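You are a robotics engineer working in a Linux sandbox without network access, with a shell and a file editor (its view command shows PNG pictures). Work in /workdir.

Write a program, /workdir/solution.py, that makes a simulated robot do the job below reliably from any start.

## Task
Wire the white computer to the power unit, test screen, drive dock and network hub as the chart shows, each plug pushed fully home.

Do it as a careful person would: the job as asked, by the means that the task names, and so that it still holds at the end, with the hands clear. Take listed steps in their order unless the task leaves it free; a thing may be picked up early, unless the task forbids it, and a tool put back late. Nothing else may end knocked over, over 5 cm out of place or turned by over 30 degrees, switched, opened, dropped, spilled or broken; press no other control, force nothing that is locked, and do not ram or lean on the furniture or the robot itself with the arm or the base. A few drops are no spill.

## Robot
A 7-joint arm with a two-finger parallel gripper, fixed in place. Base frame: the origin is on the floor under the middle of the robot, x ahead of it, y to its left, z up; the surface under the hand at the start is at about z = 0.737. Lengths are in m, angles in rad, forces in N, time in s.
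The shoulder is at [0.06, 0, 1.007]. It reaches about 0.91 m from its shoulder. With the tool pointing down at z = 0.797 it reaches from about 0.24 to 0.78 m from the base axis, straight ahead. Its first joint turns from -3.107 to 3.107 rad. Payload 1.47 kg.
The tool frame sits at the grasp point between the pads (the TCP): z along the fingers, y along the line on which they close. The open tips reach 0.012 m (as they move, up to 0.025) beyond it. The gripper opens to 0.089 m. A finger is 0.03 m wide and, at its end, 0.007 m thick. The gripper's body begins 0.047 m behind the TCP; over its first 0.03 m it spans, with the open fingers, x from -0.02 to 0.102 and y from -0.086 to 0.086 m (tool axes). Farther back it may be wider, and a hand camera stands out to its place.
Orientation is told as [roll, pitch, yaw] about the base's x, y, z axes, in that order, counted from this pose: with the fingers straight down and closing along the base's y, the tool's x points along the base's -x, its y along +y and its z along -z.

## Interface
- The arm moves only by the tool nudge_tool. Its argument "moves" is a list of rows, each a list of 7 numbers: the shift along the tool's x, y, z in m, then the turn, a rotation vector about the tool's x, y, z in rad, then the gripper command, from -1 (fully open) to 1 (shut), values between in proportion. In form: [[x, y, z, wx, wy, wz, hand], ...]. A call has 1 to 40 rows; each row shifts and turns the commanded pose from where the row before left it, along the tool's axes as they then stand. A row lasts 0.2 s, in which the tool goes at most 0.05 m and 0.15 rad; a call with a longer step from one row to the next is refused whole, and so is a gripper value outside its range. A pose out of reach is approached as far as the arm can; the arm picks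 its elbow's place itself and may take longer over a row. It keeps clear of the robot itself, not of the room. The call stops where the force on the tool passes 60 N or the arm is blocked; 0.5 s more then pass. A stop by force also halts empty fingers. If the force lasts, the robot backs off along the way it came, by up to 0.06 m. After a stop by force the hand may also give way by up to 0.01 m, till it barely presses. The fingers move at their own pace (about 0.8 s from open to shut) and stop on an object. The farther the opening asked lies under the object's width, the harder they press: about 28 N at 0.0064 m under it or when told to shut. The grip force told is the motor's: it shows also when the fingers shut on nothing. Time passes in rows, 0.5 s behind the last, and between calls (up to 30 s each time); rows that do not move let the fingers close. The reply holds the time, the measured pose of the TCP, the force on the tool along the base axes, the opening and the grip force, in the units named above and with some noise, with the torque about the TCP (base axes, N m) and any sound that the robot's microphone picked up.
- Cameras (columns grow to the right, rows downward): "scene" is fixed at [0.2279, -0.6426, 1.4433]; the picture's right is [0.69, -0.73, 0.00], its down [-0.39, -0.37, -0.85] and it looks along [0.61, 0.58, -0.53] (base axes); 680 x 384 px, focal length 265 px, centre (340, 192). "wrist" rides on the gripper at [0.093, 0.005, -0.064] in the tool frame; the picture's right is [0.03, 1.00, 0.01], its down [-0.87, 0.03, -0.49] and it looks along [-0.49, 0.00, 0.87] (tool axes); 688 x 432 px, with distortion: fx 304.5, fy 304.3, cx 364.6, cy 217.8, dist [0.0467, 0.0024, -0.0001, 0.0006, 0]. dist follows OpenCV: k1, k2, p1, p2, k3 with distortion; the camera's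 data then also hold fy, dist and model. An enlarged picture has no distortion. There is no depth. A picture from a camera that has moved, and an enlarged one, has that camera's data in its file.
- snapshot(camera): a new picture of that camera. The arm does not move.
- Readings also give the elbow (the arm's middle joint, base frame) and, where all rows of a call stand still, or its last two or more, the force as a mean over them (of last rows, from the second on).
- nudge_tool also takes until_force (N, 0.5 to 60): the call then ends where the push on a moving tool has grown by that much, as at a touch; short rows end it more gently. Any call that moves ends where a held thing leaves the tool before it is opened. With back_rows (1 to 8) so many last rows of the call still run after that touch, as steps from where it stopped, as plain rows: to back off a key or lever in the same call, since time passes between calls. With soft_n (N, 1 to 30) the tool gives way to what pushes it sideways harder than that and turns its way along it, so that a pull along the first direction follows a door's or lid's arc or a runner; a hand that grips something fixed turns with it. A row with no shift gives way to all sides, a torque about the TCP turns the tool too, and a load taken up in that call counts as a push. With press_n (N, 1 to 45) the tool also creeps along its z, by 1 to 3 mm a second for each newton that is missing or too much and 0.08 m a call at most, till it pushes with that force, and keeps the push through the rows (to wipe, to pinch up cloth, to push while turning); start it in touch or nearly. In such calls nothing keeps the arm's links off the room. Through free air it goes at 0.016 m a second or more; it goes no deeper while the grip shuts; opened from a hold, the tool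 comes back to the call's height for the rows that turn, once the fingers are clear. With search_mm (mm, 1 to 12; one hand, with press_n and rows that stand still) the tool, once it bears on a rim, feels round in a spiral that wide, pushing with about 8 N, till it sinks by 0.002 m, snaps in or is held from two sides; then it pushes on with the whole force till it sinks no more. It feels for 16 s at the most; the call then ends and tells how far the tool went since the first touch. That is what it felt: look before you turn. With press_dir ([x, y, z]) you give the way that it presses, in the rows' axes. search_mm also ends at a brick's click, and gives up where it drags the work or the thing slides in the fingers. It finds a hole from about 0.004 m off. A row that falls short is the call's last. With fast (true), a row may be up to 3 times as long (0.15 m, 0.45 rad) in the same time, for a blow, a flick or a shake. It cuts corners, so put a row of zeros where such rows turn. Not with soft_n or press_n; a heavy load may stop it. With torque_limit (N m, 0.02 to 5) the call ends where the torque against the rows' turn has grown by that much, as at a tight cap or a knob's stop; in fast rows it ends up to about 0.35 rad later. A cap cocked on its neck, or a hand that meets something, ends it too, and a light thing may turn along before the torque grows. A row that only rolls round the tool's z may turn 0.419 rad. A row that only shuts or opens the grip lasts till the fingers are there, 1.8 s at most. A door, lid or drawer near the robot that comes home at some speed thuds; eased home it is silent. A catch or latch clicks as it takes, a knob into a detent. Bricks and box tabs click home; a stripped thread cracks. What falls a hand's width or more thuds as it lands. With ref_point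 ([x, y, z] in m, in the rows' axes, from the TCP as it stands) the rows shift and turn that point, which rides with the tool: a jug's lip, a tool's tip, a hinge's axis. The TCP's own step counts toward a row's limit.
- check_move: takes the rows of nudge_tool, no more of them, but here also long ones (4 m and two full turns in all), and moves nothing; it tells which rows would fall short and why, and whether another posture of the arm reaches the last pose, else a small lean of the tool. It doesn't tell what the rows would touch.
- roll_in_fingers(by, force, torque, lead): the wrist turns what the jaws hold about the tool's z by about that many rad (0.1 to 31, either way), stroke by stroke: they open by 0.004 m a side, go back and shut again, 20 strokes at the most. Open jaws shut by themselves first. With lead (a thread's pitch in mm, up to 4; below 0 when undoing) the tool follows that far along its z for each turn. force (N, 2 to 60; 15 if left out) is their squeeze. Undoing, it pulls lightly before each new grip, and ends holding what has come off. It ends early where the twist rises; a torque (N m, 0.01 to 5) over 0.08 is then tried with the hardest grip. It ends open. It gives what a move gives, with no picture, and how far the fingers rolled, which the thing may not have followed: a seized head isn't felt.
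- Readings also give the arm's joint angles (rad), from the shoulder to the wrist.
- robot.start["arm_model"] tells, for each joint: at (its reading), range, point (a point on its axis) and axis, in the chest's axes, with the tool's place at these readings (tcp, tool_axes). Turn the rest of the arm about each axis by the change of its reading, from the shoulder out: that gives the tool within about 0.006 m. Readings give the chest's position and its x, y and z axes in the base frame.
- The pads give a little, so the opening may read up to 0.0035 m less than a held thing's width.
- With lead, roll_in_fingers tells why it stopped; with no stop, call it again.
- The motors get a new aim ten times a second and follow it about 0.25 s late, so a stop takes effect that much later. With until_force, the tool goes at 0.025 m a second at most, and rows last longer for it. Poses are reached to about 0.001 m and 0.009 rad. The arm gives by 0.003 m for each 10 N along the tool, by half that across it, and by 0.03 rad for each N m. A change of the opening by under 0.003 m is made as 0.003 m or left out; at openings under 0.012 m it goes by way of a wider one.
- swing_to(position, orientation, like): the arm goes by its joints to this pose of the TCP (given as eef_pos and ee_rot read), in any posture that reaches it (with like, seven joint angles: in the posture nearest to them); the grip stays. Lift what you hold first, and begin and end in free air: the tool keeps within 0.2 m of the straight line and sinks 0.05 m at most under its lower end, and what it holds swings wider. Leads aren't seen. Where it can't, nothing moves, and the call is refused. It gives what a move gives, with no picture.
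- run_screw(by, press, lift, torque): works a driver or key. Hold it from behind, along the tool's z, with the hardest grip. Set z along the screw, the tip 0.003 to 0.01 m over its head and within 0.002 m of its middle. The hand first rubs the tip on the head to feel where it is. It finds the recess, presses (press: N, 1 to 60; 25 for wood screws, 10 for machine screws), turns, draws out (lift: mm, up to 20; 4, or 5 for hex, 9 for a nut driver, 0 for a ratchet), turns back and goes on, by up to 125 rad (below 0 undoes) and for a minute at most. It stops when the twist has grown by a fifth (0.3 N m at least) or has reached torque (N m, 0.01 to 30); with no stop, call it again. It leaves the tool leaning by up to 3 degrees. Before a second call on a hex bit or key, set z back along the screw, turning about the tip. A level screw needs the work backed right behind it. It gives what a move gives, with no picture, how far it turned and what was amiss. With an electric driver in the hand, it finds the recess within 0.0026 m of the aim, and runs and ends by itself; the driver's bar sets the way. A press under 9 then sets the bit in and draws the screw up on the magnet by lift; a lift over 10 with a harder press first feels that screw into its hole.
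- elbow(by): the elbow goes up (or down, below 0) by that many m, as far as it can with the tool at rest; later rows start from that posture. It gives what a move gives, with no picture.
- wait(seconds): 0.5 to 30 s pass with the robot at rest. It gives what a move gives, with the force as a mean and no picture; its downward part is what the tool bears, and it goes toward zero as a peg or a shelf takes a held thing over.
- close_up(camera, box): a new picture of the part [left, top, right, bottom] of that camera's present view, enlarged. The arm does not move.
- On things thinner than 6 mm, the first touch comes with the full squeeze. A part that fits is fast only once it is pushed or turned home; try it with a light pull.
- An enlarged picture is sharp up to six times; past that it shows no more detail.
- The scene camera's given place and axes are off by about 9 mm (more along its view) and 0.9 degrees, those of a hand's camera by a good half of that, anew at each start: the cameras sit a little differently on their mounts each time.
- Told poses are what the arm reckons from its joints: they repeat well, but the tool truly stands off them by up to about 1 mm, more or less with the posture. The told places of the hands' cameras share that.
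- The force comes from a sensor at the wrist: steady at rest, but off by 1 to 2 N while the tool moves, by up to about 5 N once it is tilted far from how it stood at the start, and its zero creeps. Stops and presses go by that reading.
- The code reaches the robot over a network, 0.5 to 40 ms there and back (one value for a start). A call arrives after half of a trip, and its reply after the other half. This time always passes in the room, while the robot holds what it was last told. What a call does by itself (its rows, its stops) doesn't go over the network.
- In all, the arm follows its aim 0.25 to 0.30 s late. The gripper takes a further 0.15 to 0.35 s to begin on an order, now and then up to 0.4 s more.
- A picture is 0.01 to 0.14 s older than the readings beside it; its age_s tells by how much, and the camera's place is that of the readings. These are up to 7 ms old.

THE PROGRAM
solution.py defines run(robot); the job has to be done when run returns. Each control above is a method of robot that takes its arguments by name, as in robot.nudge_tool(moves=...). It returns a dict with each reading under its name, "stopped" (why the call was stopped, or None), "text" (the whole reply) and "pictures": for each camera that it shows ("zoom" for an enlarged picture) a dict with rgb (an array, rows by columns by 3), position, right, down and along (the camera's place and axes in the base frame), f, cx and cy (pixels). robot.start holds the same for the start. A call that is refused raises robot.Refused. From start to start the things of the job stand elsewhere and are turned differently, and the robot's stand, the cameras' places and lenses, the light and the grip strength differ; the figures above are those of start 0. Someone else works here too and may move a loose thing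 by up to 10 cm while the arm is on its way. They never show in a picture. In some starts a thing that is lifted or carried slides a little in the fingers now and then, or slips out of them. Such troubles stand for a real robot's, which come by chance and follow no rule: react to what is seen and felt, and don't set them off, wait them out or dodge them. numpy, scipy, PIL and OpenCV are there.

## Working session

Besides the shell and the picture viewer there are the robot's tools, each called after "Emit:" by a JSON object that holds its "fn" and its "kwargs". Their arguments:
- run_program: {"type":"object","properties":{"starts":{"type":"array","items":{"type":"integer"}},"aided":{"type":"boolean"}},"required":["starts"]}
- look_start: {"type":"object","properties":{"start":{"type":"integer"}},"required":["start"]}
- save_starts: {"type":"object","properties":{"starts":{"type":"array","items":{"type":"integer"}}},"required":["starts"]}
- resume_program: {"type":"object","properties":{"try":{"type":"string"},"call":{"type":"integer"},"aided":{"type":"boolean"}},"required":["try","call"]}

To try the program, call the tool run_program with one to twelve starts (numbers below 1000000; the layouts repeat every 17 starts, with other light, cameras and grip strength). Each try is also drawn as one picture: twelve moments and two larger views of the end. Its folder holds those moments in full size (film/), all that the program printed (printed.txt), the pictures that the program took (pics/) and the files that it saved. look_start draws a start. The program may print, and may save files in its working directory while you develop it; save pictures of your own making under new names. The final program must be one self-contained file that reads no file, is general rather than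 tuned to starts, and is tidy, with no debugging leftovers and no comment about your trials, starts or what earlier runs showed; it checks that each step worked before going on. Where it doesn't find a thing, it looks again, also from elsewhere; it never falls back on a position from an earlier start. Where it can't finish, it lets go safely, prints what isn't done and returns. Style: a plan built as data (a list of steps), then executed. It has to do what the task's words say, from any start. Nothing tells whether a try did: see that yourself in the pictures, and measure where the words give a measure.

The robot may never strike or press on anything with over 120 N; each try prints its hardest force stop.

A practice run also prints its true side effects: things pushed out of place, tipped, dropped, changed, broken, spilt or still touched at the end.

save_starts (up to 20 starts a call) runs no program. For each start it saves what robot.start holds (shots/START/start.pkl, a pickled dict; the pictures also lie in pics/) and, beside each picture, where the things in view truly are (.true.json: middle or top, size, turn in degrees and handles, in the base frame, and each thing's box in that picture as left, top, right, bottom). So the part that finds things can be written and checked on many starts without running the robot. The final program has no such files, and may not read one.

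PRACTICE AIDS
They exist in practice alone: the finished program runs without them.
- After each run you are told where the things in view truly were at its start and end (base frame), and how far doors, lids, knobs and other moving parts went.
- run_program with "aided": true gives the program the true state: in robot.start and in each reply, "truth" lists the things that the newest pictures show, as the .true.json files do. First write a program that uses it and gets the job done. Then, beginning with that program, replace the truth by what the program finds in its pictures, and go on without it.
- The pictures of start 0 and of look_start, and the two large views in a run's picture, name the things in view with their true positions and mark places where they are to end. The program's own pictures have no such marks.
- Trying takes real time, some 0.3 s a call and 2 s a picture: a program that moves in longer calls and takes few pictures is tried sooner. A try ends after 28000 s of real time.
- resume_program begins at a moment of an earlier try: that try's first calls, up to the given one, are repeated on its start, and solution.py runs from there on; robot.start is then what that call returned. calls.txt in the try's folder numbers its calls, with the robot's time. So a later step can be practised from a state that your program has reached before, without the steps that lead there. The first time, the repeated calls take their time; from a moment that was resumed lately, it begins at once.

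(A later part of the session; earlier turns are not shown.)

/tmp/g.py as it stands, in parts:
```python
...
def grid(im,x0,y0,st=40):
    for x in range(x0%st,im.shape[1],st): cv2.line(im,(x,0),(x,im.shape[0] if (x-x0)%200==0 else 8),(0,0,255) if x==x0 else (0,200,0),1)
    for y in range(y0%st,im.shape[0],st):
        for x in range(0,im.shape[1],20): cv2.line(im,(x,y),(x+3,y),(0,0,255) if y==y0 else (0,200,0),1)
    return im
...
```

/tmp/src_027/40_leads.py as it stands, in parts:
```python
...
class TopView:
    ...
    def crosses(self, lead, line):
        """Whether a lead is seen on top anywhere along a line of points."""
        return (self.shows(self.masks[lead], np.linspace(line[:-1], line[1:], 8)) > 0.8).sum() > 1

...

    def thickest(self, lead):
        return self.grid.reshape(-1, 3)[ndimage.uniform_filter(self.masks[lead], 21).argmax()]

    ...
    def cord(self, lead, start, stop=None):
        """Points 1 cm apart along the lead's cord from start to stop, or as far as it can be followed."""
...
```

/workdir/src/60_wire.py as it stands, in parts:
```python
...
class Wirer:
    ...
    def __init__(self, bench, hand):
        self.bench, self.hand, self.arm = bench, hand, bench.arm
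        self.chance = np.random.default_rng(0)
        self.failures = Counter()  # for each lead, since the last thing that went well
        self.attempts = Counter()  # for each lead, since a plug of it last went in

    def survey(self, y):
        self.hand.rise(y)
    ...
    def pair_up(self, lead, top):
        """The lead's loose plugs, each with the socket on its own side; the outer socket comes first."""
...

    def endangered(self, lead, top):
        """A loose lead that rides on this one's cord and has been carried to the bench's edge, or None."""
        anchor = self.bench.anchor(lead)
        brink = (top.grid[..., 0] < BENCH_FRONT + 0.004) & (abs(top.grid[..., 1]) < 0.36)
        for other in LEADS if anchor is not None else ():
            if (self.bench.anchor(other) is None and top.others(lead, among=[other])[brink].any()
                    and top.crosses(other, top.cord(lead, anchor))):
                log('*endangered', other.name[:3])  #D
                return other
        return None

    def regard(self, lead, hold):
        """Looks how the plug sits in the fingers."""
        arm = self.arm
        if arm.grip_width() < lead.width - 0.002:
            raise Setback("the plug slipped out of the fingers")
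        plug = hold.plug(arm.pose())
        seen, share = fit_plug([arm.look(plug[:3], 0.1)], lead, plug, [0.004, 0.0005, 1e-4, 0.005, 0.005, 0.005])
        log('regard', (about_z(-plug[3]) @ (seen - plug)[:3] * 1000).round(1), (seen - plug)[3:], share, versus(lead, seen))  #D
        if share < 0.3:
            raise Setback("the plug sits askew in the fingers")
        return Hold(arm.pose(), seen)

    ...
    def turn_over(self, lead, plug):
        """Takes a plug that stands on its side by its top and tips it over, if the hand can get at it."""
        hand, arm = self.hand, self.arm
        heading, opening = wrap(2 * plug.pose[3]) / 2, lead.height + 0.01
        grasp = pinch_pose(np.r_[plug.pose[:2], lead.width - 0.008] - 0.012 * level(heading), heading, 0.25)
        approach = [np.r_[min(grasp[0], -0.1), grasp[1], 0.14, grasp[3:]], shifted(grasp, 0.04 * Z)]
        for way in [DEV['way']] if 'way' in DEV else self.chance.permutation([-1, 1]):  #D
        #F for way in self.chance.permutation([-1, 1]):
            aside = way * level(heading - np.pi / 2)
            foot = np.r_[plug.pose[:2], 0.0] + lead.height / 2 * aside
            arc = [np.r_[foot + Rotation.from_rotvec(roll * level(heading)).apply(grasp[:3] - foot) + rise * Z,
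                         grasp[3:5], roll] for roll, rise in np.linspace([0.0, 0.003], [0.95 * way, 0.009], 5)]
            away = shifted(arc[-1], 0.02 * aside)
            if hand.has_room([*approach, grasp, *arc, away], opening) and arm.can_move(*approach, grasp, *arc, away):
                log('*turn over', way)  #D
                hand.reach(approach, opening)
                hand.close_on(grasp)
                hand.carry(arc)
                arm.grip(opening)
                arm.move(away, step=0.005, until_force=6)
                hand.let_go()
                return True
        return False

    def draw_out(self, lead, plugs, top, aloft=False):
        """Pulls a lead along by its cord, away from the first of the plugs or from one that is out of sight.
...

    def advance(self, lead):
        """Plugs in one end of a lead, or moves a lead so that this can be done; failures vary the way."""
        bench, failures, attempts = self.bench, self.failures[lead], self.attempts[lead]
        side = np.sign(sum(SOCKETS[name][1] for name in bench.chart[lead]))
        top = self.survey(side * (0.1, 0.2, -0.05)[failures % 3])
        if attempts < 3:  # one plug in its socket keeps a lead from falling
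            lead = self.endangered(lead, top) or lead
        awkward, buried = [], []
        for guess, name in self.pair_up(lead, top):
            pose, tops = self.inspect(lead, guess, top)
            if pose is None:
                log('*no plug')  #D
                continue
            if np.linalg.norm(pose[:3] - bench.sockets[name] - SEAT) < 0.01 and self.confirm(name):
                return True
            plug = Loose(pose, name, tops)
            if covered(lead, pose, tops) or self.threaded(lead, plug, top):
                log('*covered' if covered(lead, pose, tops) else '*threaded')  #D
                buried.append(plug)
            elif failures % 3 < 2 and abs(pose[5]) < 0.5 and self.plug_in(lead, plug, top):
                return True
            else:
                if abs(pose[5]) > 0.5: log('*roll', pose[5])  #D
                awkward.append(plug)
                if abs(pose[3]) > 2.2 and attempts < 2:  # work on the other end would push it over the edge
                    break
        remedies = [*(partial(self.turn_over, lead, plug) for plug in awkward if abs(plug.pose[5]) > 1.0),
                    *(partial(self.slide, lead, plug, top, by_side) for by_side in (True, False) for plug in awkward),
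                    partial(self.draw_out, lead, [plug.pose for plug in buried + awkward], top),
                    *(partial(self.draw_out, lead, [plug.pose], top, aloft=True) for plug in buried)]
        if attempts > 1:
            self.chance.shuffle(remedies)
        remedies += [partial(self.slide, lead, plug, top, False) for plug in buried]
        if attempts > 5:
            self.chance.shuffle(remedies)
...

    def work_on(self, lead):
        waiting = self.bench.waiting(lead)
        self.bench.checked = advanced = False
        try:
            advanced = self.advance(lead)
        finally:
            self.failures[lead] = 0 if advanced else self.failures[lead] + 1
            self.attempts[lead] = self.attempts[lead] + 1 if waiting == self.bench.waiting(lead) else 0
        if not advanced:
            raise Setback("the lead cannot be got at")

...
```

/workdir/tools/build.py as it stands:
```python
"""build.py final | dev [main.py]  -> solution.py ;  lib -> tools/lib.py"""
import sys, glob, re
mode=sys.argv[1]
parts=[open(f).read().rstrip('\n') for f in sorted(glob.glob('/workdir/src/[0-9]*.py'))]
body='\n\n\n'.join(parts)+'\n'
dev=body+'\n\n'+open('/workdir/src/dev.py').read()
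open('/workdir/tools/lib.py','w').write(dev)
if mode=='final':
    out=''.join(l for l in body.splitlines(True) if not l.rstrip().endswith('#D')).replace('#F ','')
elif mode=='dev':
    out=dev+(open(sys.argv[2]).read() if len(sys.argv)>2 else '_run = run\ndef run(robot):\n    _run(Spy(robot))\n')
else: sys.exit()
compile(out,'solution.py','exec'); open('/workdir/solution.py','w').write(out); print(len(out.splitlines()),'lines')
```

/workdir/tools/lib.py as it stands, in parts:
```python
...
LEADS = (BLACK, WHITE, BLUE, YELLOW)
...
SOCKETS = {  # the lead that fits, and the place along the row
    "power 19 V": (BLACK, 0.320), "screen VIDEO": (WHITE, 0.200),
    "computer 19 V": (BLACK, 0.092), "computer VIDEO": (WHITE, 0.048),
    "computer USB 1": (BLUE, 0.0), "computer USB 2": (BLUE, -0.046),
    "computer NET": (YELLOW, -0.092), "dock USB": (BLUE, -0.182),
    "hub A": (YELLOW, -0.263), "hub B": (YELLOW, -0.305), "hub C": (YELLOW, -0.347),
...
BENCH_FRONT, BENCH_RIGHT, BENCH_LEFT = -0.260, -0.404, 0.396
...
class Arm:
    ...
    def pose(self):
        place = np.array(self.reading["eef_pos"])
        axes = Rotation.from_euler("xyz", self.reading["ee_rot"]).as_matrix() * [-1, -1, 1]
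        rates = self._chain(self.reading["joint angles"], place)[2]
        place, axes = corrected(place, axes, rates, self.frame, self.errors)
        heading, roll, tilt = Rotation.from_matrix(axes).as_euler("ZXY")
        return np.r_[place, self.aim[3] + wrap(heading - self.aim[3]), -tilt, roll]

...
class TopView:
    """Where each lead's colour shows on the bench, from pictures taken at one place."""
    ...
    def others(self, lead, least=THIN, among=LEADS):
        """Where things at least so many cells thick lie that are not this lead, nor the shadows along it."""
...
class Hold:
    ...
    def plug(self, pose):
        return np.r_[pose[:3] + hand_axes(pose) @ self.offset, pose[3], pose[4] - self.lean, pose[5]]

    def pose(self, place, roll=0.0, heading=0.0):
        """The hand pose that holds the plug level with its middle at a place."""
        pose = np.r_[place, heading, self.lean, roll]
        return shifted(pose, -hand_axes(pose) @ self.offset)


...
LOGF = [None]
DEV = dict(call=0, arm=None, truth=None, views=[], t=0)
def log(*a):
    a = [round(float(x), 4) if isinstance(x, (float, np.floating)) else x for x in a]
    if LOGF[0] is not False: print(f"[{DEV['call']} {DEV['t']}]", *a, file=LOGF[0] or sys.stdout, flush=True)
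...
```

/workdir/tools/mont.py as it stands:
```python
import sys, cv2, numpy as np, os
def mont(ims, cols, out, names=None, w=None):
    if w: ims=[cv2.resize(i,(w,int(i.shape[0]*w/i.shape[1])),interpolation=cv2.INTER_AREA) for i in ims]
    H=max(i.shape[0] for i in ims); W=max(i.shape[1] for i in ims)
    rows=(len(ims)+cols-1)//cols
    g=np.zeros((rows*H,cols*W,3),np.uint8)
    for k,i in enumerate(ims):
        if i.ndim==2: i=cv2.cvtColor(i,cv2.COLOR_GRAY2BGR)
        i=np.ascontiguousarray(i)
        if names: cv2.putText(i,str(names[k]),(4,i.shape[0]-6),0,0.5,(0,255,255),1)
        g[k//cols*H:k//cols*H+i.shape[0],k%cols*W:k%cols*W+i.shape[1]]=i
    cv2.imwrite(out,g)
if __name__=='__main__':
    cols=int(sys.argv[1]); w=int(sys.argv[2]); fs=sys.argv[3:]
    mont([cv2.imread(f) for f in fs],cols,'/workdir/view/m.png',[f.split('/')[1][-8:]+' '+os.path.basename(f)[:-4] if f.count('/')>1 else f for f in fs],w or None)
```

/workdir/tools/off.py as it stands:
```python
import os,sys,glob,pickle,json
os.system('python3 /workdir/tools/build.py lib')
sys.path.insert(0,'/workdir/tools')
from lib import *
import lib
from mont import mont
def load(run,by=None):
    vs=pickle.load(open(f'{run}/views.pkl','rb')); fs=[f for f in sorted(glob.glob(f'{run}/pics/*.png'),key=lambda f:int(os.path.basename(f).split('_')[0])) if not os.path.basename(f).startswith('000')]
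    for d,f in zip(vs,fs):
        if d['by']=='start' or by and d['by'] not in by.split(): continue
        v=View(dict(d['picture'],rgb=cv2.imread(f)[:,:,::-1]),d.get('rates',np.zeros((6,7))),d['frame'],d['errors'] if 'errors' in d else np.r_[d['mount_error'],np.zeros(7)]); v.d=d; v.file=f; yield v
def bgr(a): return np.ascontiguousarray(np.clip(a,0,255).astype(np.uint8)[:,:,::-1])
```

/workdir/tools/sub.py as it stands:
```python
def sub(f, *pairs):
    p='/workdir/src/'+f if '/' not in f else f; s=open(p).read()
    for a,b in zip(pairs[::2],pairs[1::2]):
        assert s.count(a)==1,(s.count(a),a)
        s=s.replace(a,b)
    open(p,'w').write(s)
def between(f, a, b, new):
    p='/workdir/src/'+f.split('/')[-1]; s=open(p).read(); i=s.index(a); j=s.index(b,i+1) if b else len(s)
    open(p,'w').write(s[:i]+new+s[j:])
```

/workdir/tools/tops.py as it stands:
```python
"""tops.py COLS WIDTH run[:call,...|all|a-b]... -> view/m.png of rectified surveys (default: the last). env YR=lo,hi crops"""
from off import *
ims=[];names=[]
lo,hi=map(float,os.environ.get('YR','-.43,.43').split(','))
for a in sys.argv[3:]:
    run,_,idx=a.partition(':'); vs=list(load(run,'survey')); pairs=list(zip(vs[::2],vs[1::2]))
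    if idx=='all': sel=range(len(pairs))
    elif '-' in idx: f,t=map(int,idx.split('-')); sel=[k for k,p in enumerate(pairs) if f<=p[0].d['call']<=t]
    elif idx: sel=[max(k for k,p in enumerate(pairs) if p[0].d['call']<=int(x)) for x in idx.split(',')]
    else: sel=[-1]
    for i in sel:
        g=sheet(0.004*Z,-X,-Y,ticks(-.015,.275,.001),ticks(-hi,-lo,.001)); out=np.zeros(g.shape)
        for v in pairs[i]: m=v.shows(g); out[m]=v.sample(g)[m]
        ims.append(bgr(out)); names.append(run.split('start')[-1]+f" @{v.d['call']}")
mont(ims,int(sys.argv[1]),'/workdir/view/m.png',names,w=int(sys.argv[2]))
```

Emit:
{"fn": "run_program", "kwargs": {"starts": [5100,5101,5102,5103,5105,5106,5107,5109,5111,5112,5114,5116]}}

```text
start 5100: the program ran to its end; ended at 579 s after 419 calls; force stops 0; side effects: none; picture: runs/035_start5100/film.png
truly, at the start (base frame, m): black lead middle [0.477, 0.222, 0.74]; black plug middle [0.59, 0.367, 0.743], turned -51.0 degrees; black plug middle [0.443, 0.032, 0.743], turned 179.0 degrees; yellow lead middle [0.6, 0.097, 0.74]; yellow plug middle [0.65, 0.276, 0.744], turned -35.0 degrees; yellow plug middle [0.57, -0.093, 0.743], turned 159.0 degrees; white lead middle [0.621, 0.245, 0.74]; white plug middle [0.61, 0.409, 0.742], turned 4.0 degrees; white plug middle [0.634, 0.081, 0.742], turned -175.0 degrees; blue lead middle [0.579, 0.085, 0.74]; blue plug middle [0.56, 0.237, 0.742], turned 26.0 degrees; blue plug middle [0.508, -0.039, 0.742], turned 119.0 degrees
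truly, at the end (base frame, m): black lead middle [0.622, 0.375, 0.754]; black plug middle [0.73, 0.463, 0.773], turned -101.0 degrees; black plug middle [0.686, 0.239, 0.773], turned -101.0 degrees; yellow lead middle [0.543, -0.021, 0.758]; yellow plug middle [0.651, 0.058, 0.773], turned -101.0 degrees; yellow plug middle [0.61, -0.15, 0.773], turned -102.0 degrees; white lead middle [0.617, 0.28, 0.755]; white plug middle [0.707, 0.345, 0.773], turned -102.0 degrees; white plug middle [0.677, 0.196, 0.773], turned -101.0 degrees; blue lead middle [0.567, 0.059, 0.76]; blue plug middle [0.658, 0.104, 0.773], turned -101.0 degrees; blue plug middle [0.632, -0.03, 0.773], turned -102.0 degrees
All eight plugs are home.

start 5101: the program ran to its end; ended at 674 s after 496 calls; force stops 0; side effects: none; picture: runs/035_start5101/film.png
truly, at the start (base frame, m): black lead middle [0.402, 0.253, 0.739]; black plug middle [0.359, 0.438, 0.742], turned -2.0 degrees; black plug middle [0.452, 0.072, 0.742], turned -167.0 degrees; yellow lead middle [0.496, 0.183, 0.739]; yellow plug middle [0.47, 0.374, 0.742], turned 30.0 degrees; yellow plug middle [0.505, -0.013, 0.742], turned -175.0 degrees; white lead middle [0.537, 0.325, 0.74]; white plug middle [0.519, 0.486, 0.741], turned 24.0 degrees; white plug middle [0.532, 0.161, 0.744], turned 178.0 degrees; blue lead middle [0.547, 0.154, 0.739]; blue plug middle [0.512, 0.31, 0.741], turned 14.0 degrees; blue plug middle [0.574, -0.003, 0.741], turned -173.0 degrees
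truly, at the end (base frame, m): black lead middle [0.437, 0.504, 0.757]; black plug middle [0.5, 0.625, 0.772], turned -77.0 degrees; black plug middle [0.551, 0.403, 0.772], turned -77.0 degrees; yellow lead middle [0.527, 0.108, 0.758]; yellow plug middle [0.594, 0.224, 0.772], turned -76.0 degrees; yellow plug middle [0.641, 0.017, 0.772], turned -77.0 degrees; white lead middle [0.463, 0.424, 0.757]; white plug middle [0.526, 0.508, 0.771], turned -77.0 degrees; white plug middle [0.56, 0.36, 0.772], turned -77.0 degrees; blue lead middle [0.517, 0.19, 0.759]; blue plug middle [0.582, 0.268, 0.772], turned -77.0 degrees; blue plug middle [0.612, 0.136, 0.772], turned -77.0 degrees
All eight plugs are home.

start 5102: the program ran to its end; ended at 737 s after 537 calls; force stops 0; side effects: none; picture: runs/035_start5102/film.png
truly, at the start (base frame, m): black lead middle [0.406, 0.331, 0.739]; black plug middle [0.379, 0.524, 0.741], turned -12.0 degrees; black plug middle [0.487, 0.157, 0.741], turned -135.0 degrees; yellow lead middle [0.382, 0.192, 0.739]; yellow plug middle [0.447, 0.374, 0.748], turned -28.0 degrees; yellow plug middle [0.363, -0.002, 0.742], turned -178.0 degrees; white lead middle [0.458, 0.501, 0.738]; white plug middle [0.541, 0.616, 0.741], turned -63.0 degrees; white plug middle [0.478, 0.352, 0.741], turned -141.0 degrees; blue lead middle [0.528, 0.154, 0.738]; blue plug middle [0.555, 0.309, 0.74], turned 1.0 degrees; blue plug middle [0.46, 0.015, 0.74], turned 142.0 degrees; wiring chart middle [0.858, 0.267, 0.875], turned -84.0 degrees
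truly, at the end (base frame, m): black lead middle [0.513, 0.457, 0.753]; black plug middle [0.604, 0.572, 0.771], turned -92.0 degrees; black plug middle [0.597, 0.344, 0.771], turned -92.0 degrees; yellow lead middle [0.498, 0.062, 0.757]; yellow plug middle [0.593, 0.16, 0.771], turned -92.0 degrees; yellow plug middle [0.586, -0.053, 0.771], turned -92.0 degrees; white lead middle [0.518, 0.391, 0.76]; white plug middle [0.6, 0.452, 0.771], turned -92.0 degrees; white plug middle [0.595, 0.3, 0.771], turned -92.0 degrees; blue lead middle [0.51, 0.148, 0.758]; blue plug middle [0.592, 0.206, 0.771], turned -92.0 degrees; blue plug middle [0.588, 0.07, 0.771], turned -92.0 degrees
All eight plugs are home.

start 5103: the program ran to its end; ended at 837 s after 610 calls; force stops 0; side effects: none; picture: runs/035_start5103/film.png
truly, at the start (base frame, m): black lead middle [0.551, 0.273, 0.739]; black plug middle [0.463, 0.441, 0.742], turned 54.0 degrees; yellow lead middle [0.502, 0.178, 0.739]; yellow plug middle [0.464, 0.362, 0.742], turned 30.0 degrees; yellow plug middle [0.436, 0.012, 0.742], turned 136.0 degrees; white lead middle [0.515, 0.428, 0.74]; white plug middle [0.496, 0.59, 0.741], turned 12.0 degrees; white plug middle [0.522, 0.265, 0.742], turned 177.0 degrees; blue lead middle [0.612, 0.143, 0.739]; blue plug middle [0.587, 0.3, 0.741], turned 13.0 degrees; blue plug middle [0.604, -0.014, 0.741], turned 169.0 degrees
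truly, at the end (base frame, m): black lead middle [0.556, 0.44, 0.751]; black plug middle [0.647, 0.558, 0.772], turned -92.0 degrees; black plug middle [0.635, 0.331, 0.772], turned -93.0 degrees; yellow lead middle [0.53, 0.052, 0.758]; yellow plug middle [0.627, 0.147, 0.772], turned -93.0 degrees; yellow plug middle [0.616, -0.065, 0.772], turned -93.0 degrees; white lead middle [0.562, 0.384, 0.757]; white plug middle [0.641, 0.439, 0.772], turned -93.0 degrees; white plug middle [0.632, 0.287, 0.773], turned -94.0 degrees; blue lead middle [0.543, 0.136, 0.76]; blue plug middle [0.628, 0.193, 0.772], turned -93.0 degrees; blue plug middle [0.62, 0.058, 0.772], turned -93.0 degrees
All eight plugs are home.

start 5105: the program ran to its end; ended at 583 s after 427 calls; force stops 0; side effects: none; picture: runs/035_start5105/film.png
truly, at the start (base frame, m): black lead middle [0.382, 0.349, 0.742]; black plug middle [0.391, 0.152, 0.745], turned -170.0 degrees; yellow lead middle [0.541, 0.229, 0.744]; yellow plug middle [0.54, 0.423, 0.746], turned -6.0 degrees; yellow plug middle [0.528, 0.037, 0.746], turned 164.0 degrees; white lead middle [0.495, 0.374, 0.742]; white plug middle [0.494, 0.538, 0.745], turned 8.0 degrees; white plug middle [0.458, 0.216, 0.745], turned 163.0 degrees; blue lead middle [0.578, 0.111, 0.742]; blue plug middle [0.545, 0.267, 0.744], turned 11.0 degrees; blue plug middle [0.62, -0.043, 0.744], turned -164.0 degrees; contact cleaner can middle [0.763, -0.153, 0.827], turned -171.0 degrees; cream top shell middle [0.595, -0.291, 0.744], turned -53.0 degrees; blue circuit board middle [0.704, -0.228, 0.76], turned -55.0 degrees; rib rest middle [0.706, -0.231, 0.745], turned -55.0 degrees
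truly, at the end (base frame, m): black lead middle [0.469, 0.497, 0.759]; black plug middle [0.539, 0.619, 0.775], turned -80.0 degrees; black plug middle [0.578, 0.394, 0.775], turned -80.0 degrees; yellow lead middle [0.537, 0.099, 0.76]; yellow plug middle [0.611, 0.213, 0.775], turned -80.0 degrees; yellow plug middle [0.647, 0.004, 0.775], turned -81.0 degrees; white lead middle [0.492, 0.416, 0.758]; white plug middle [0.559, 0.501, 0.775], turned -81.0 degrees; white plug middle [0.585, 0.351, 0.775], turned -80.0 degrees; blue lead middle [0.532, 0.184, 0.762]; blue plug middle [0.601, 0.258, 0.775], turned -80.0 degrees; blue plug middle [0.624, 0.124, 0.775], turned -80.0 degrees
All eight plugs are home.

start 5106: the program ran to its end; ended at 776 s after 562 calls; force stops 0; side effects: none; picture: runs/035_start5106/film.png
truly, at the start (base frame, m): black lead middle [0.411, 0.218, 0.735]; black plug middle [0.427, 0.413, 0.738], turned 9.0 degrees; black plug middle [0.367, 0.026, 0.738], turned 168.0 degrees; yellow lead middle [0.421, 0.037, 0.735]; yellow plug middle [0.463, 0.23, 0.739], turned -10.0 degrees; yellow plug middle [0.374, -0.154, 0.739], turned 166.0 degrees; white lead middle [0.493, 0.334, 0.735]; white plug middle [0.485, 0.484, 0.738], turned 33.0 degrees; white plug middle [0.52, 0.175, 0.738], turned -162.0 degrees; blue lead middle [0.546, 0.052, 0.735]; blue plug middle [0.574, 0.204, 0.737], turned 12.0 degrees; blue plug middle [0.472, -0.084, 0.737], turned 135.0 degrees
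truly, at the end (base frame, m): black lead middle [0.536, 0.377, 0.752]; black plug middle [0.629, 0.484, 0.768], turned -93.0 degrees; black plug middle [0.618, 0.256, 0.768], turned -93.0 degrees; yellow lead middle [0.514, -0.025, 0.752]; yellow plug middle [0.611, 0.072, 0.768], turned -93.0 degrees; yellow plug middle [0.6, -0.141, 0.768], turned -92.0 degrees; white lead middle [0.54, 0.305, 0.755]; white plug middle [0.623, 0.364, 0.768], turned -92.0 degrees; white plug middle [0.616, 0.213, 0.768], turned -93.0 degrees; blue lead middle [0.528, 0.063, 0.753]; blue plug middle [0.611, 0.119, 0.768], turned -93.0 degrees; blue plug middle [0.604, -0.017, 0.767], turned -93.0 degrees
All eight plugs are home.

start 5107: the program ran to its end; ended at 1165 s after 808 calls; force stops 0; side effects: st yellow lead a on the floor; st yellow lead b on the floor; picture: runs/035_start5107/film.png
truly, at the start (base frame, m): black lead middle [0.462, 0.375, 0.75]; black plug middle [0.408, 0.564, 0.753], turned 26.0 degrees; black plug middle [0.454, 0.18, 0.753], turned 168.0 degrees; yellow lead middle [0.557, 0.205, 0.752]; yellow plug middle [0.631, 0.383, 0.753], turned -9.0 degrees; yellow plug middle [0.434, 0.06, 0.753], turned 143.0 degrees; white lead middle [0.549, 0.33, 0.75]; white plug middle [0.494, 0.485, 0.752], turned 20.0 degrees; white plug middle [0.606, 0.175, 0.752], turned -160.0 degrees; blue lead middle [0.593, 0.136, 0.75]; blue plug middle [0.585, 0.295, 0.753], turned -1.0 degrees; blue plug middle [0.611, -0.022, 0.752], turned -173.0 degrees; cream top shell middle [0.589, -0.409, 0.752], turned -82.0 degrees; blue circuit board middle [0.768, -0.33, 0.767], turned -54.0 degrees; rib rest middle [0.77, -0.333, 0.752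], turned -54.0 degrees
truly, at the end (base frame, m): black lead middle [0.534, 0.421, 0.763]; black plug middle [0.613, 0.54, 0.782], turned -84.0 degrees; black plug middle [0.633, 0.314, 0.782], turned -86.0 degrees; yellow lead middle [0.432, 0.288, 0.011]; yellow plug middle [0.287, 0.199, 0.013], turned 101.0 degrees; white lead middle [0.554, 0.343, 0.768]; white plug middle [0.624, 0.421, 0.783], turned -85.0 degrees; white plug middle [0.637, 0.27, 0.783], turned -84.0 degrees; blue lead middle [0.57, 0.095, 0.78]; blue plug middle [0.645, 0.176, 0.783], turned 95.0 degrees; blue plug middle [0.657, 0.041, 0.783], turned 95.0 degrees
Not done: plug in the yellow network lead

start 5109: the program ran to its end; ended at 589 s after 430 calls; force stops 0; side effects: none; picture: runs/035_start5109/film.png
truly, at the start (base frame, m): black lead middle [0.461, 0.207, 0.747]; black plug middle [0.508, 0.392, 0.748], turned -28.0 degrees; black plug middle [0.469, 0.01, 0.749], turned -177.0 degrees; yellow lead middle [0.452, 0.02, 0.745]; yellow plug middle [0.516, 0.199, 0.749], turned -4.0 degrees; yellow plug middle [0.412, -0.172, 0.749], turned 173.0 degrees; white lead middle [0.576, 0.243, 0.745]; white plug middle [0.563, 0.403, 0.748], turned 4.0 degrees; white plug middle [0.541, 0.102, 0.748], turned 138.0 degrees; blue lead middle [0.589, -0.006, 0.745]; blue plug middle [0.642, 0.133, 0.747], turned 3.0 degrees; blue plug middle [0.478, -0.103, 0.747], turned 127.0 degrees; cream top shell middle [0.465, -0.383, 0.747], turned -104.0 degrees
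truly, at the end (base frame, m): black lead middle [0.602, 0.326, 0.758]; black plug middle [0.717, 0.412, 0.778], turned -103.0 degrees; black plug middle [0.662, 0.192, 0.777], turned -103.0 degrees; yellow lead middle [0.509, -0.06, 0.762]; yellow plug middle [0.619, 0.012, 0.778], turned -104.0 degrees; yellow plug middle [0.568, -0.194, 0.778], turned -104.0 degrees; white lead middle [0.592, 0.25, 0.767]; white plug middle [0.688, 0.296, 0.778], turned -104.0 degrees; white plug middle [0.651, 0.149, 0.778], turned -104.0 degrees; blue lead middle [0.541, 0.024, 0.764]; blue plug middle [0.629, 0.058, 0.778], turned -104.0 degrees; blue plug middle [0.596, -0.074, 0.778], turned -104.0 degrees
All eight plugs are home.

start 5111: the program ran to its end; ended at 682 s after 472 calls; force stops 0; side effects: none; picture: runs/035_start5111/film.png
truly, at the start (base frame, m): black lead middle [0.433, 0.282, 0.748]; black plug middle [0.403, 0.479, 0.751], turned 9.0 degrees; black plug middle [0.464, 0.084, 0.751], turned -171.0 degrees; yellow lead middle [0.415, 0.161, 0.748]; yellow plug middle [0.384, 0.352, 0.751], turned 21.0 degrees; yellow plug middle [0.377, -0.025, 0.751], turned 157.0 degrees; white lead middle [0.531, 0.282, 0.748]; white plug middle [0.506, 0.445, 0.75], turned 5.0 degrees; white plug middle [0.545, 0.118, 0.75], turned -177.0 degrees; blue lead middle [0.51, 0.045, 0.747]; blue plug middle [0.498, 0.202, 0.75], turned 14.0 degrees; blue plug middle [0.476, -0.107, 0.75], turned 159.0 degrees; blue circuit board middle [0.592, -0.379, 0.765], turned -115.0 degrees; cream top shell middle [0.463, -0.417, 0.75], turned -59.0 degrees; rib rest middle [0.59, -0.382, 0.75], turned -115.0 degrees
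truly, at the end (base frame, m): black lead middle [0.479, 0.373, 0.766]; black plug middle [0.569, 0.483, 0.781], turned -90.0 degrees; black plug middle [0.57, 0.255, 0.781], turned -90.0 degrees; yellow lead middle [0.482, -0.03, 0.767]; yellow plug middle [0.574, 0.071, 0.781], turned -90.0 degrees; yellow plug middle [0.575, -0.141, 0.78], turned -90.0 degrees; white lead middle [0.488, 0.29, 0.767]; white plug middle [0.57, 0.363, 0.78], turned -90.0 degrees; white plug middle [0.571, 0.211, 0.781], turned -90.0 degrees; blue lead middle [0.49, 0.056, 0.769]; blue plug middle [0.571, 0.117, 0.781], turned -90.0 degrees; blue plug middle [0.572, -0.018, 0.781], turned -90.0 degrees
All eight plugs are home.

start 5112: the program ran to its end; ended at 567 s after 409 calls; force stops 0; side effects: none; picture: runs/035_start5112/film.png
truly, at the start (base frame, m): black lead middle [0.391, 0.298, 0.74]; black plug middle [0.402, 0.495, 0.743], turned -9.0 degrees; black plug middle [0.396, 0.098, 0.743], turned -180.0 degrees; yellow lead middle [0.396, 0.229, 0.744]; yellow plug middle [0.41, 0.419, 0.744], turned -13.0 degrees; yellow plug middle [0.44, 0.039, 0.744], turned -158.0 degrees; white lead middle [0.505, 0.309, 0.74]; white plug middle [0.51, 0.473, 0.743], turned -1.0 degrees; white plug middle [0.512, 0.147, 0.743], turned -161.0 degrees; blue lead middle [0.478, 0.123, 0.74]; blue plug middle [0.453, 0.281, 0.742], turned 11.0 degrees; blue plug middle [0.501, -0.035, 0.742], turned -170.0 degrees
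truly, at the end (base frame, m): black lead middle [0.518, 0.419, 0.758]; black plug middle [0.615, 0.521, 0.773], turned -93.0 degrees; black plug middle [0.6, 0.293, 0.773], turned -94.0 degrees; yellow lead middle [0.492, 0.015, 0.761]; yellow plug middle [0.591, 0.109, 0.773], turned -93.0 degrees; yellow plug middle [0.577, -0.103, 0.773], turned -94.0 degrees; white lead middle [0.522, 0.338, 0.757]; white plug middle [0.607, 0.401, 0.773], turned -94.0 degrees; white plug middle [0.597, 0.249, 0.773], turned -94.0 degrees; blue lead middle [0.507, 0.099, 0.763]; blue plug middle [0.591, 0.156, 0.774], turned -94.0 degrees; blue plug middle [0.583, 0.02, 0.773], turned -94.0 degrees
All eight plugs are home.

start 5114: the program ran to its end; ended at 559 s after 394 calls; force stops 0; side effects: none; picture: runs/035_start5114/film.png
truly, at the start (base frame, m): black lead middle [0.259, 0.388, 0.749]; black plug middle [0.185, 0.565, 0.752], turned 8.0 degrees; black plug middle [0.26, 0.207, 0.752], turned 160.0 degrees; yellow lead middle [0.462, 0.212, 0.75]; yellow plug middle [0.35, 0.367, 0.752], turned 37.0 degrees; yellow plug middle [0.48, 0.045, 0.752], turned 147.0 degrees; white lead middle [0.363, 0.394, 0.749]; white plug middle [0.354, 0.555, 0.751], turned 9.0 degrees; white plug middle [0.308, 0.251, 0.751], turned 148.0 degrees; blue lead middle [0.441, 0.279, 0.748]; blue plug middle [0.429, 0.435, 0.751], turned 18.0 degrees; blue plug middle [0.434, 0.127, 0.751], turned -173.0 degrees; cream top shell middle [0.547, -0.176, 0.751], turned -131.0 degrees
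truly, at the end (base frame, m): black lead middle [0.331, 0.539, 0.763]; black plug middle [0.391, 0.669, 0.782], turned -76.0 degrees; black plug middle [0.447, 0.449, 0.782], turned -76.0 degrees; yellow lead middle [0.433, 0.154, 0.763]; yellow plug middle [0.495, 0.27, 0.782], turned -76.0 degrees; yellow plug middle [0.547, 0.064, 0.782], turned -76.0 degrees; white lead middle [0.36, 0.466, 0.763]; white plug middle [0.42, 0.553, 0.782], turned -76.0 degrees; white plug middle [0.458, 0.406, 0.782], turned -75.0 degrees; blue lead middle [0.42, 0.24, 0.767]; blue plug middle [0.481, 0.315, 0.781], turned -76.0 degrees; blue plug middle [0.515, 0.183, 0.782], turned -75.0 degrees
All eight plugs are home.

start 5116: the program ran to its end; ended at 642 s after 456 calls; force stops 0; side effects: none; picture: runs/035_start5116/film.png
truly, at the start (base frame, m): black lead middle [0.417, 0.363, 0.74]; black plug middle [0.28, 0.494, 0.741], turned 58.0 degrees; black plug middle [0.44, 0.192, 0.742], turned 157.0 degrees; yellow lead middle [0.455, 0.196, 0.739]; yellow plug middle [0.496, 0.376, 0.742], turned -12.0 degrees; yellow plug middle [0.436, 0.004, 0.742], turned 175.0 degrees; white lead middle [0.502, 0.391, 0.738]; white plug middle [0.48, 0.554, 0.741], turned 12.0 degrees; white plug middle [0.486, 0.231, 0.741], turned 164.0 degrees; blue lead middle [0.576, 0.141, 0.738]; blue plug middle [0.561, 0.299, 0.74], turned 2.0 degrees; blue plug middle [0.602, -0.016, 0.74], turned -170.0 degrees
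truly, at the end (base frame, m): black lead middle [0.42, 0.5, 0.758]; black plug middle [0.479, 0.629, 0.771], turned -75.0 degrees; black plug middle [0.538, 0.408, 0.771], turned -75.0 degrees; yellow lead middle [0.525, 0.119, 0.758]; yellow plug middle [0.587, 0.231, 0.771], turned -74.0 degrees; yellow plug middle [0.642, 0.026, 0.771], turned -77.0 degrees; white lead middle [0.449, 0.426, 0.758]; white plug middle [0.51, 0.512, 0.771], turned -75.0 degrees; white plug middle [0.549, 0.366, 0.771], turned -75.0 degrees; blue lead middle [0.511, 0.195, 0.758]; blue plug middle [0.573, 0.275, 0.771], turned -75.0 degrees; blue plug middle [0.608, 0.143, 0.771], turned -75.0 degrees
All eight plugs are home.
```

```bash
cd /workdir && python3 tools/summ.py runs/035_* | cut -c1-600
```

```text
035_start5100: ok; ok; @122 high ; ok; @166 no grasp; @168 slide whi [-.04 -.06 -1.24] [-.1 .01] [-.25 .03]; @189 high ; ok; ok; ok; ok; ok; @410 refused
035_start5101: ok; ok; @127 no grasp; @136 high .22; ok; @203 mouth 2.9; @213 mouth 2.9; @236 STOP push:row 4: the arm was blocked; the commanded pose i; @237 stuck 21.1; @239 width .0211; @249 STOP lay_out:row 6: force; @251 laid out [-.08 .01]; @251 !!white the plug did not go in 47N/34; ok; ok; @350 high ; ok; ok; ok
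035_start5102: ok; ok; ok; ok; ok; ok; ok; @364 mouth 14.9; @373 mouth 14.9; @382 mouth 14.9; @391 rim 14.9; @400 rim 14.9; @409 mouth 14.9; @417 rim 14.9; @425 rim 14.9; @434 rim 14.9; @443 rim 14.9; @451 rim 14.9; @452 width .0149; @464 STOP lay_out:row 6: force; @466 laid out [ .02 -.02]; @466 !!yellow the plug did not go in 21N/56; ok
035_start5103: @61 no grasp; @63 rake bla [-.19 .19 2.57] [-. .06] [1. .03]; @82 high ; @129 pressed .0005; ok(26N/21); @145 no grasp; @147 rake bla [-.1 . -1.36] [-.09 .01] [.22 .3 ]; @165 no grasp; @167 slide bla [-.19 . -1.83] [ .03 -. ] [1. .03]; ok; ok; @293 high ; ok; @339 no grasp; @343 covered; @345 slide blu [-.03 -.25 -1.71] [-.07 .05] [-.5 .03]; @364 no grasp; @368 covered; @370 slide blu [-.03 -.25 -1.71] [-.07 .04] [-.5 .03]; @393 no grasp; @397 covered; @399 rake blu [-.04 -.25 -1.77] [-.06 .03] [-.2 .7]; ok(33N/16); ok; ok; ok
035_start5105: ok; ok; ok; ok; @213 no grasp; @222 high ; ok; ok; ok; @351 refused; ok
035_start5106: ok; ok; ok; ok; @264 pressed .0005; ok(30N/22); ok; @324 high .08; @348 mouth 15.3; @357 mouth 15.3; @367 mouth 15.3; @375 mouth 15.3; @384 rim 15.3; @393 mouth 15.0; @394 width .0153; @408 laid out [.04 .02]; @408 !!yellow the plug did not go in 16N/33; ok; ok; @534 pressed .0007; @552 pressed .0005
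035_start5107: ok; ok; @110 covered; @115 high ; ok; @157 high ; ok; @199 roll 1.566; @207 roll 1.5852; @208 turn over 1; @235 roll 1.562; @243 roll 1.5748; @244 turn over 1; @271 roll 1.5612; @279 roll 1.5626; @281 rake blu [-.1 -.22 -1.58] [-.03 .02] [-.01 .3 ]; @283 STOP rake:row 8: force; @300 roll 1.5776; @308 roll 1.5806; @310 slide blu [-.11 .1 1.66] [-.04 -.02] [-.25 .03]; @332 roll 1.5728; @340 roll 1.5804; @342 rake blu [-.13 -.22 -1.73] [-.03 .03] [-.16 .3 ]; @360 roll 1.5718; @368 roll 1.5812; @370 slide blu [-.16 -.21 -1.89] [.01 .03] [1. .03]; @374 rub caught; @391 roll 1.5708; @
035_start5109: ok; @72 high ; @118 pressed .0005; ok(32N/20); @130 high ; ok; ok; ok; @246 covered; @247 drag blu 4 [-.08 . ] [-.06 -.03]; ok; ok; ok; @406 pressed .0006; @421 refused
035_start5111: ok; @77 high ; ok; @142 rim 2.8; @151 rim 2.8; ok(20N/22); @181 no grasp; @183 slide whi [-.04 -.05 -1.14] [-.07 .03] [. .03]; @202 no grasp; @204 rake whi [-.04 -.05 -1.14] [-.07 -.01] [.43 1. ]; @206 STOP rake:row 11: force; @207 STOP rake:row 10: force; @221 high ; ok; ok; @310 high ; @336 stuck 16.8; @356 pressed .0012; ok(33N/19); ok; ok
035_start5112: ok; ok; @128 high ; ok; ok; ok; @258 high ; ok; ok; ok; @400 refused
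035_start5114: ok; ok; ok; ok; ok; @235 threaded; @236 drag blu 4 [-.08 .01] [-.05 -.05]; ok; ok; ok
035_start5116: @55 mouth 12.0; ok(29N/21); ok; @136 no grasp; ok; ok; @227 no grasp; @235 no grasp; @237 rake blu [-.06 -.34 -1.65] [-.04 .03] [-.08 .3 ]; ok; ok; ok; ok; @446 pressed .0006
```

```bash
cd /workdir && python3 tools/summ.py runs/035_start5107 | sed 's/@[0-9]* roll [-0-9.]*;/r/g' | cut -c300-1000; grep -E "loose" runs/035_start5107/log.txt | awk '{printf "%s ", $1}'; YR=-0.41,0.36 tools/py tools/tops.py 3 520 runs/035_start5107:0-570
```

```text
 .03] [-.16 .3 ]; r r @370 slide blu [-.16 -.21 -1.89] [.01 .03] [1. .03]; @374 rub caught; r r @402 rake blu [-.11 .1 1.64] [-.05 -.02] [.07 1. ]; r r @428 drag blu 2 [-.14 -.18] [.03 .06]; r r @458 turn over 1; ok; @520 no plug; r @529 turn over -1; @539 THUD; @548 !!yellow the lead cannot be got at; @552 !!yellow the lead cannot be got at; @557 !!yellow the lead cannot be got at; @561 !!yellow the lead cannot be got at; @566 !!yellow the lead cannot be got at; @571 !!yellow the lead cannot be got at; @575 !!yellow the lead cannot be got at; @580 !!yellow the lead cannot be got at; @585 !!yellow the lead cannot be got at; ok; @643 !!yellow the lead cannot be got at; @647 !!yellow the lead c
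[29 [67 [106 [148 [191 [227 [263 [292 [324 [352 [383 [411 [441 [477 [516 [548 [552 [557 [561 [566 [571 [575 [580 [585 [604 [643 [647 [652 [656 [661 [666 [670 [675 [680 [684 [723 [728 [732 [737 [742 [746 [751 [756 [760 [765 
```

View /workdir/view/m.png

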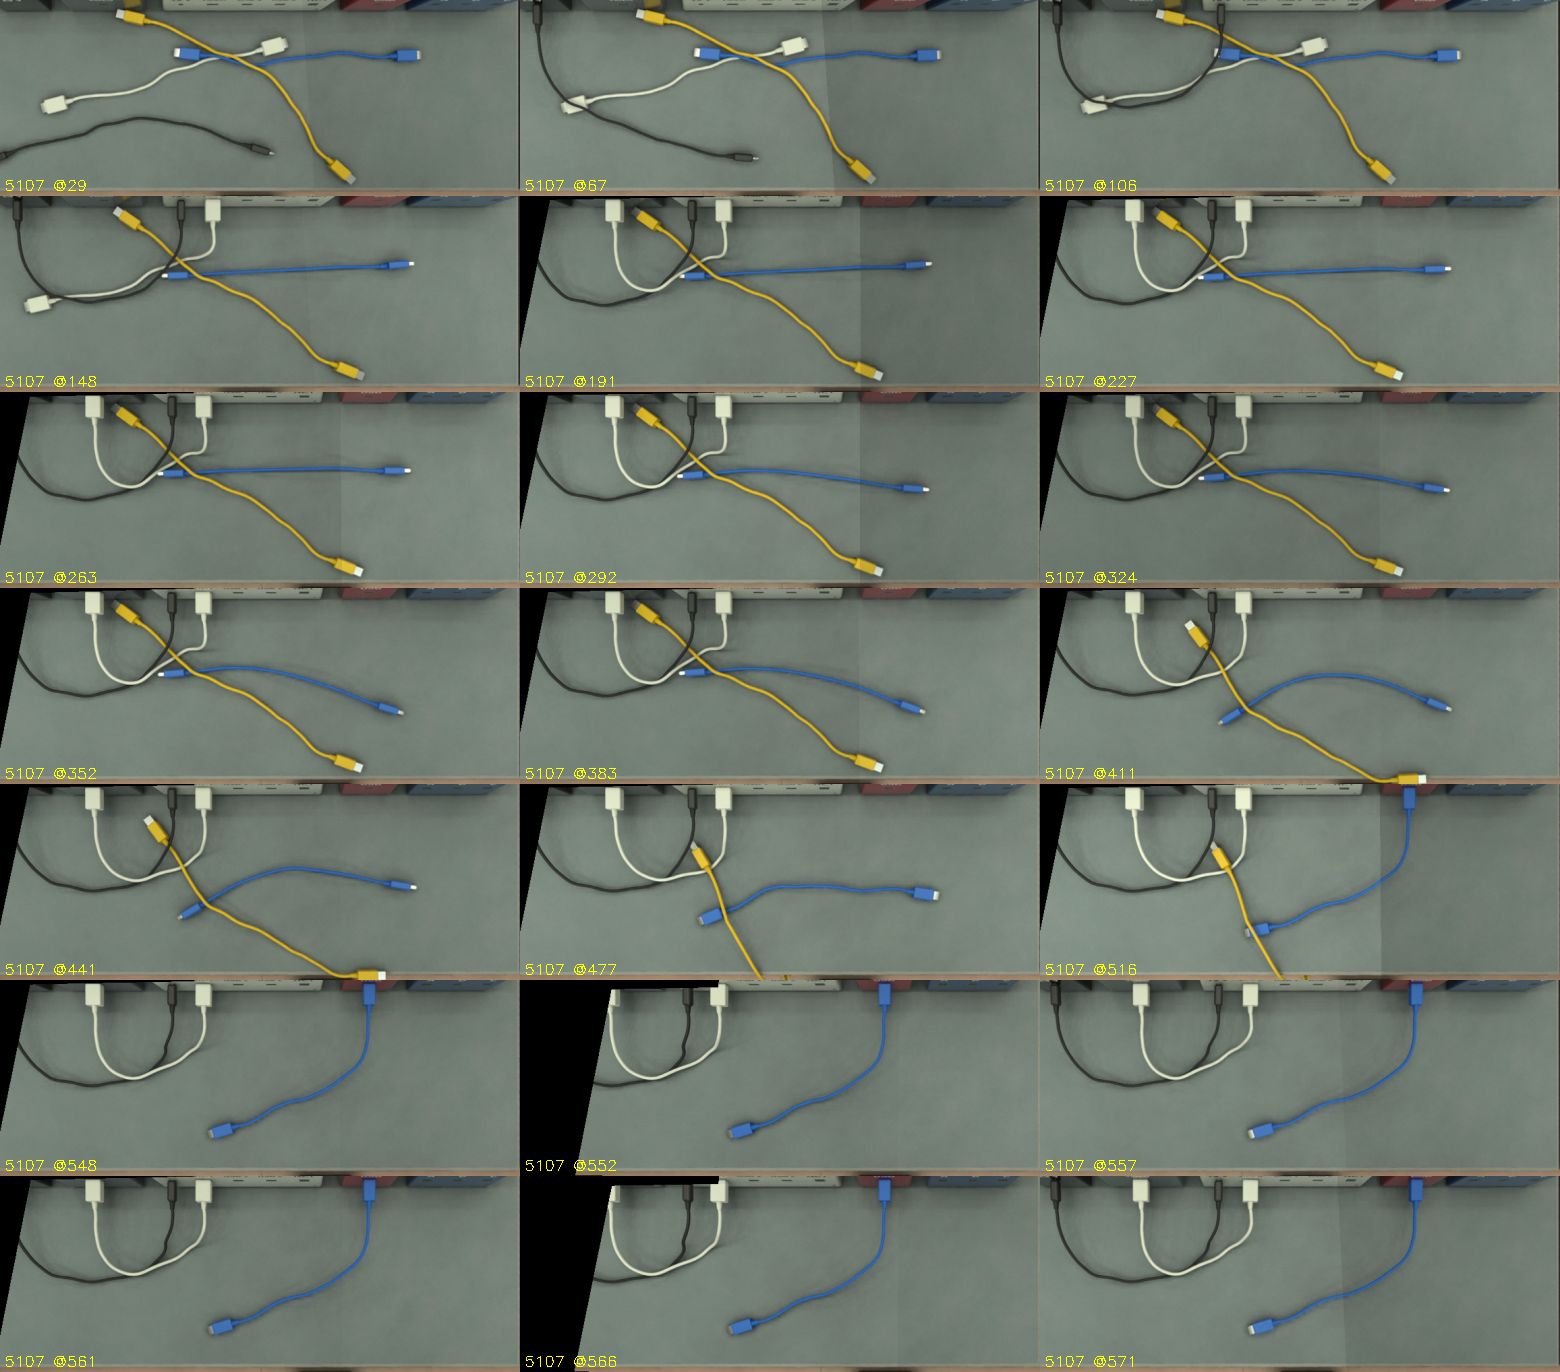

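```bash
cd /workdir && cat > tools/brink.py <<'E'
from off import *
lib.LOGF[0]=False
for run in sorted(sum((glob.glob(g) for g in sys.argv[1:]),[])):
    vs=list(load(run,'survey')); pairs=list(zip(vs[::2],vs[1::2])); out=[]
    for k,p in enumerate(pairs[:16]):
        pl=p[0].d['plugged']; n={l:sum(SOCKETS[s][0]==l for s in pl) for l in LEADS}
        lead=next((l for l in LEADS if n[l]<2),None)
        if lead is None or min(n.values())>0: continue
        top=TopView(*p); brink=(top.grid[...,0]<BENCH_FRONT+.004)&(abs(top.grid[...,1])<.36)
        for o in LEADS:
            c=(top.masks[o][brink]>.6).sum()
            if n[o]==0 and c>6:
                t=''
                if o!=lead:
                    own=ndimage.binary_dilation(top.others(o,among=[lead]),iterations=6)
                    t='T' if (own&top.others(lead,among=[o])).any() else '-'
                out.append(f"{p[1].d['call']}{lead.name[:3]}{n[lead]}:{o.name[:3]}{c}{t}")
    if out: print(run[5:].replace('start',''),*out,flush=True)
E
(timeout 560 tools/py tools/brink.py 'runs/02[78]_*' > /tmp/b1 &) ; sleep 3; timeout 550 tools/py tools/brink.py 'runs/029_*' 'runs/035_*' > /tmp/b2; sleep 5; cat /tmp/b1 /tmp/b2 | cut -c1-200
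```

```text
027_1703 98bla1:whi266T 115bla1:whi16T
027_1706 29bla0:bla146
027_1707 29bla0:whi8- 71bla1:whi9T 113whi0:whi9
027_1712 29bla0:bla119 29bla0:yel41T
028_25 29bla0:yel85- 70bla1:yel87- 111whi0:yel85T 151whi1:yel87T 191blu0:yel88- 211blu0:yel86- 251blu1:yel88- 291yel0:yel87
029_3404 29bla0:bla179 29bla0:yel60- 70bla1:yel62- 111whi0:yel62T 153whi1:yel62T 174whi1:yel62T 216blu0:yel59- 259blu1:yel60- 279blu1:yel60- 320yel0:yel61
029_3407 29bla0:whi31- 71bla1:whi31T 113whi0:whi32
029_3408 33bla0:yel80- 81bla1:yel80- 131whi0:yel81T 185whi1:yel79T 203whi1:yel77T 245blu0:yel76- 265blu0:yel78- 307blu1:yel78- 325blu1:yel77- 366yel0:yel76
029_3414 28bla0:bla94
029_3416 29bla0:whi11-
035_5106 29bla0:bla121
035_5107 411blu0:yel49T 441blu0:yel39T 477blu0:yel25T 516blu1:yel25T
035_5114 28bla0:bla90
```

```bash
cd /workdir && tools/py - <<'E'
from sub import *
sub('src/40_leads.py','''    def thickest(self, lead):
''','''    def at_brink(self, lead):
        """Whether a lead reaches the bench's front edge."""
        brink = (self.grid[..., 0] < BENCH_FRONT + 0.004) & (abs(self.grid[..., 1]) < 0.36)
        return (self.masks[lead][brink] > 0.6).sum() > 10

    def thickest(self, lead):
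''')
between('src/60_wire.py','    def endangered(','    def regard(','''    def endangered(self, lead, top):
        """A loose lead that rides on this one's cord and has been carried to the bench's edge, or None."""
        anchor = self.bench.anchor(lead)
        for other in LEADS if anchor is not None or self.attempts[lead] else ():
            if (other != lead and self.bench.anchor(other) is None and self.rescues[other] < 4 and top.at_brink(other)
                    and top.crosses(other, top.cord(lead, top.thickest(lead) if anchor is None else anchor))):
                log('*endangered', other.name[:3])  #D
                self.rescues[other] += 1
                return other
        return None

''')
sub('src/60_wire.py','''since a plug of it last went in
''','''since a plug of it last went in
        self.rescues = Counter()  # for each lead, how often it was taken in hand to keep it from falling
''',
'''        for way in [DEV['way']] if 'way' in DEV else self.chance.permutation([-1, 1]):  #D
        #F for way in self.chance.permutation([-1, 1]):
''','''        for way in (-1, 1) if self.attempts[lead] % 2 else (1, -1):
''',
'''        if attempts < 3:  # one plug in its socket keeps a lead from falling
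            lead = self.endangered(lead, top) or lead
        awkward, buried = [], []
        for guess, name in self.pair_up(lead, top):
''','''        lead = self.endangered(lead, top) or lead  # one plug in its socket keeps a lead from falling
        pairs = self.pair_up(lead, top)
        awkward, buried = [], []
        for guess, name in pairs:
''')
between('src/60_wire.py','        remedies = [*(partial(self.turn_over','    def work_on(','''        overhanging = len(pairs) < 2 and bench.anchor(lead) is None and top.at_brink(lead)
        return overhanging and self.draw_out(lead, [], top) or self.rearrange(lead, awkward, buried, top, attempts)

''')
sub('src/60_wire.py','    def advance(self, lead):','''    def rearrange(self, lead, awkward, buried, top, attempts):
        """Applies the first remedy that the hand can carry out; their order varies once the usual one has failed."""
        turns = [partial(self.turn_over, lead, plug) for plug in awkward if abs(plug.pose[5]) > 1.0]
        moves = [*(partial(self.slide, lead, plug, top, by_side) for by_side in (True, False) for plug in awkward),
                 partial(self.draw_out, lead, [plug.pose for plug in buried + awkward], top),
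                 *(partial(self.draw_out, lead, [plug.pose], top, aloft=True) for plug in buried)]
        if attempts > 1:
            self.chance.shuffle(turns)
            self.chance.shuffle(moves)
        moves += [partial(self.slide, lead, plug, top, False) for plug in buried]
        if attempts > 5:
            self.chance.shuffle(moves)
        return any(remedy() for remedy in (turns + moves if attempts % 3 < 2 else moves + turns))

    def advance(self, lead):''')
E
sed -n '/def advance/,/def check_plugs/p' src/60_wire.py | tail -22; grep -n "def regard\|def endangered" src/60_wire.py; python3 tools/resume.py runs/035_start5107 190 "DEV['tries']=9"
```

```text
            elif failures % 3 < 2 and abs(pose[5]) < 0.5 and self.plug_in(lead, plug, top):
                return True
            else:
                if abs(pose[5]) > 0.5: log('*roll', pose[5])  #D
                awkward.append(plug)
                if abs(pose[3]) > 2.2 and attempts < 2:  # work on the other end would push it over the edge
                    break
        overhanging = len(pairs) < 2 and bench.anchor(lead) is None and top.at_brink(lead)
        return overhanging and self.draw_out(lead, [], top) or self.rearrange(lead, awkward, buried, top, attempts)

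    def work_on(self, lead):
        waiting = self.bench.waiting(lead)
        self.bench.checked = advanced = False
        try:
            advanced = self.advance(lead)
        finally:
            self.failures[lead] = 0 if advanced else self.failures[lead] + 1
            self.attempts[lead] = self.attempts[lead] + 1 if waiting == self.bench.waiting(lead) else 0
        if not advanced:
            raise Setback("the lead cannot be got at")

    def check_plugs(self):
68:    def endangered(self, lead, top):
79:    def regard(self, lead, hold):
1551 lines
```

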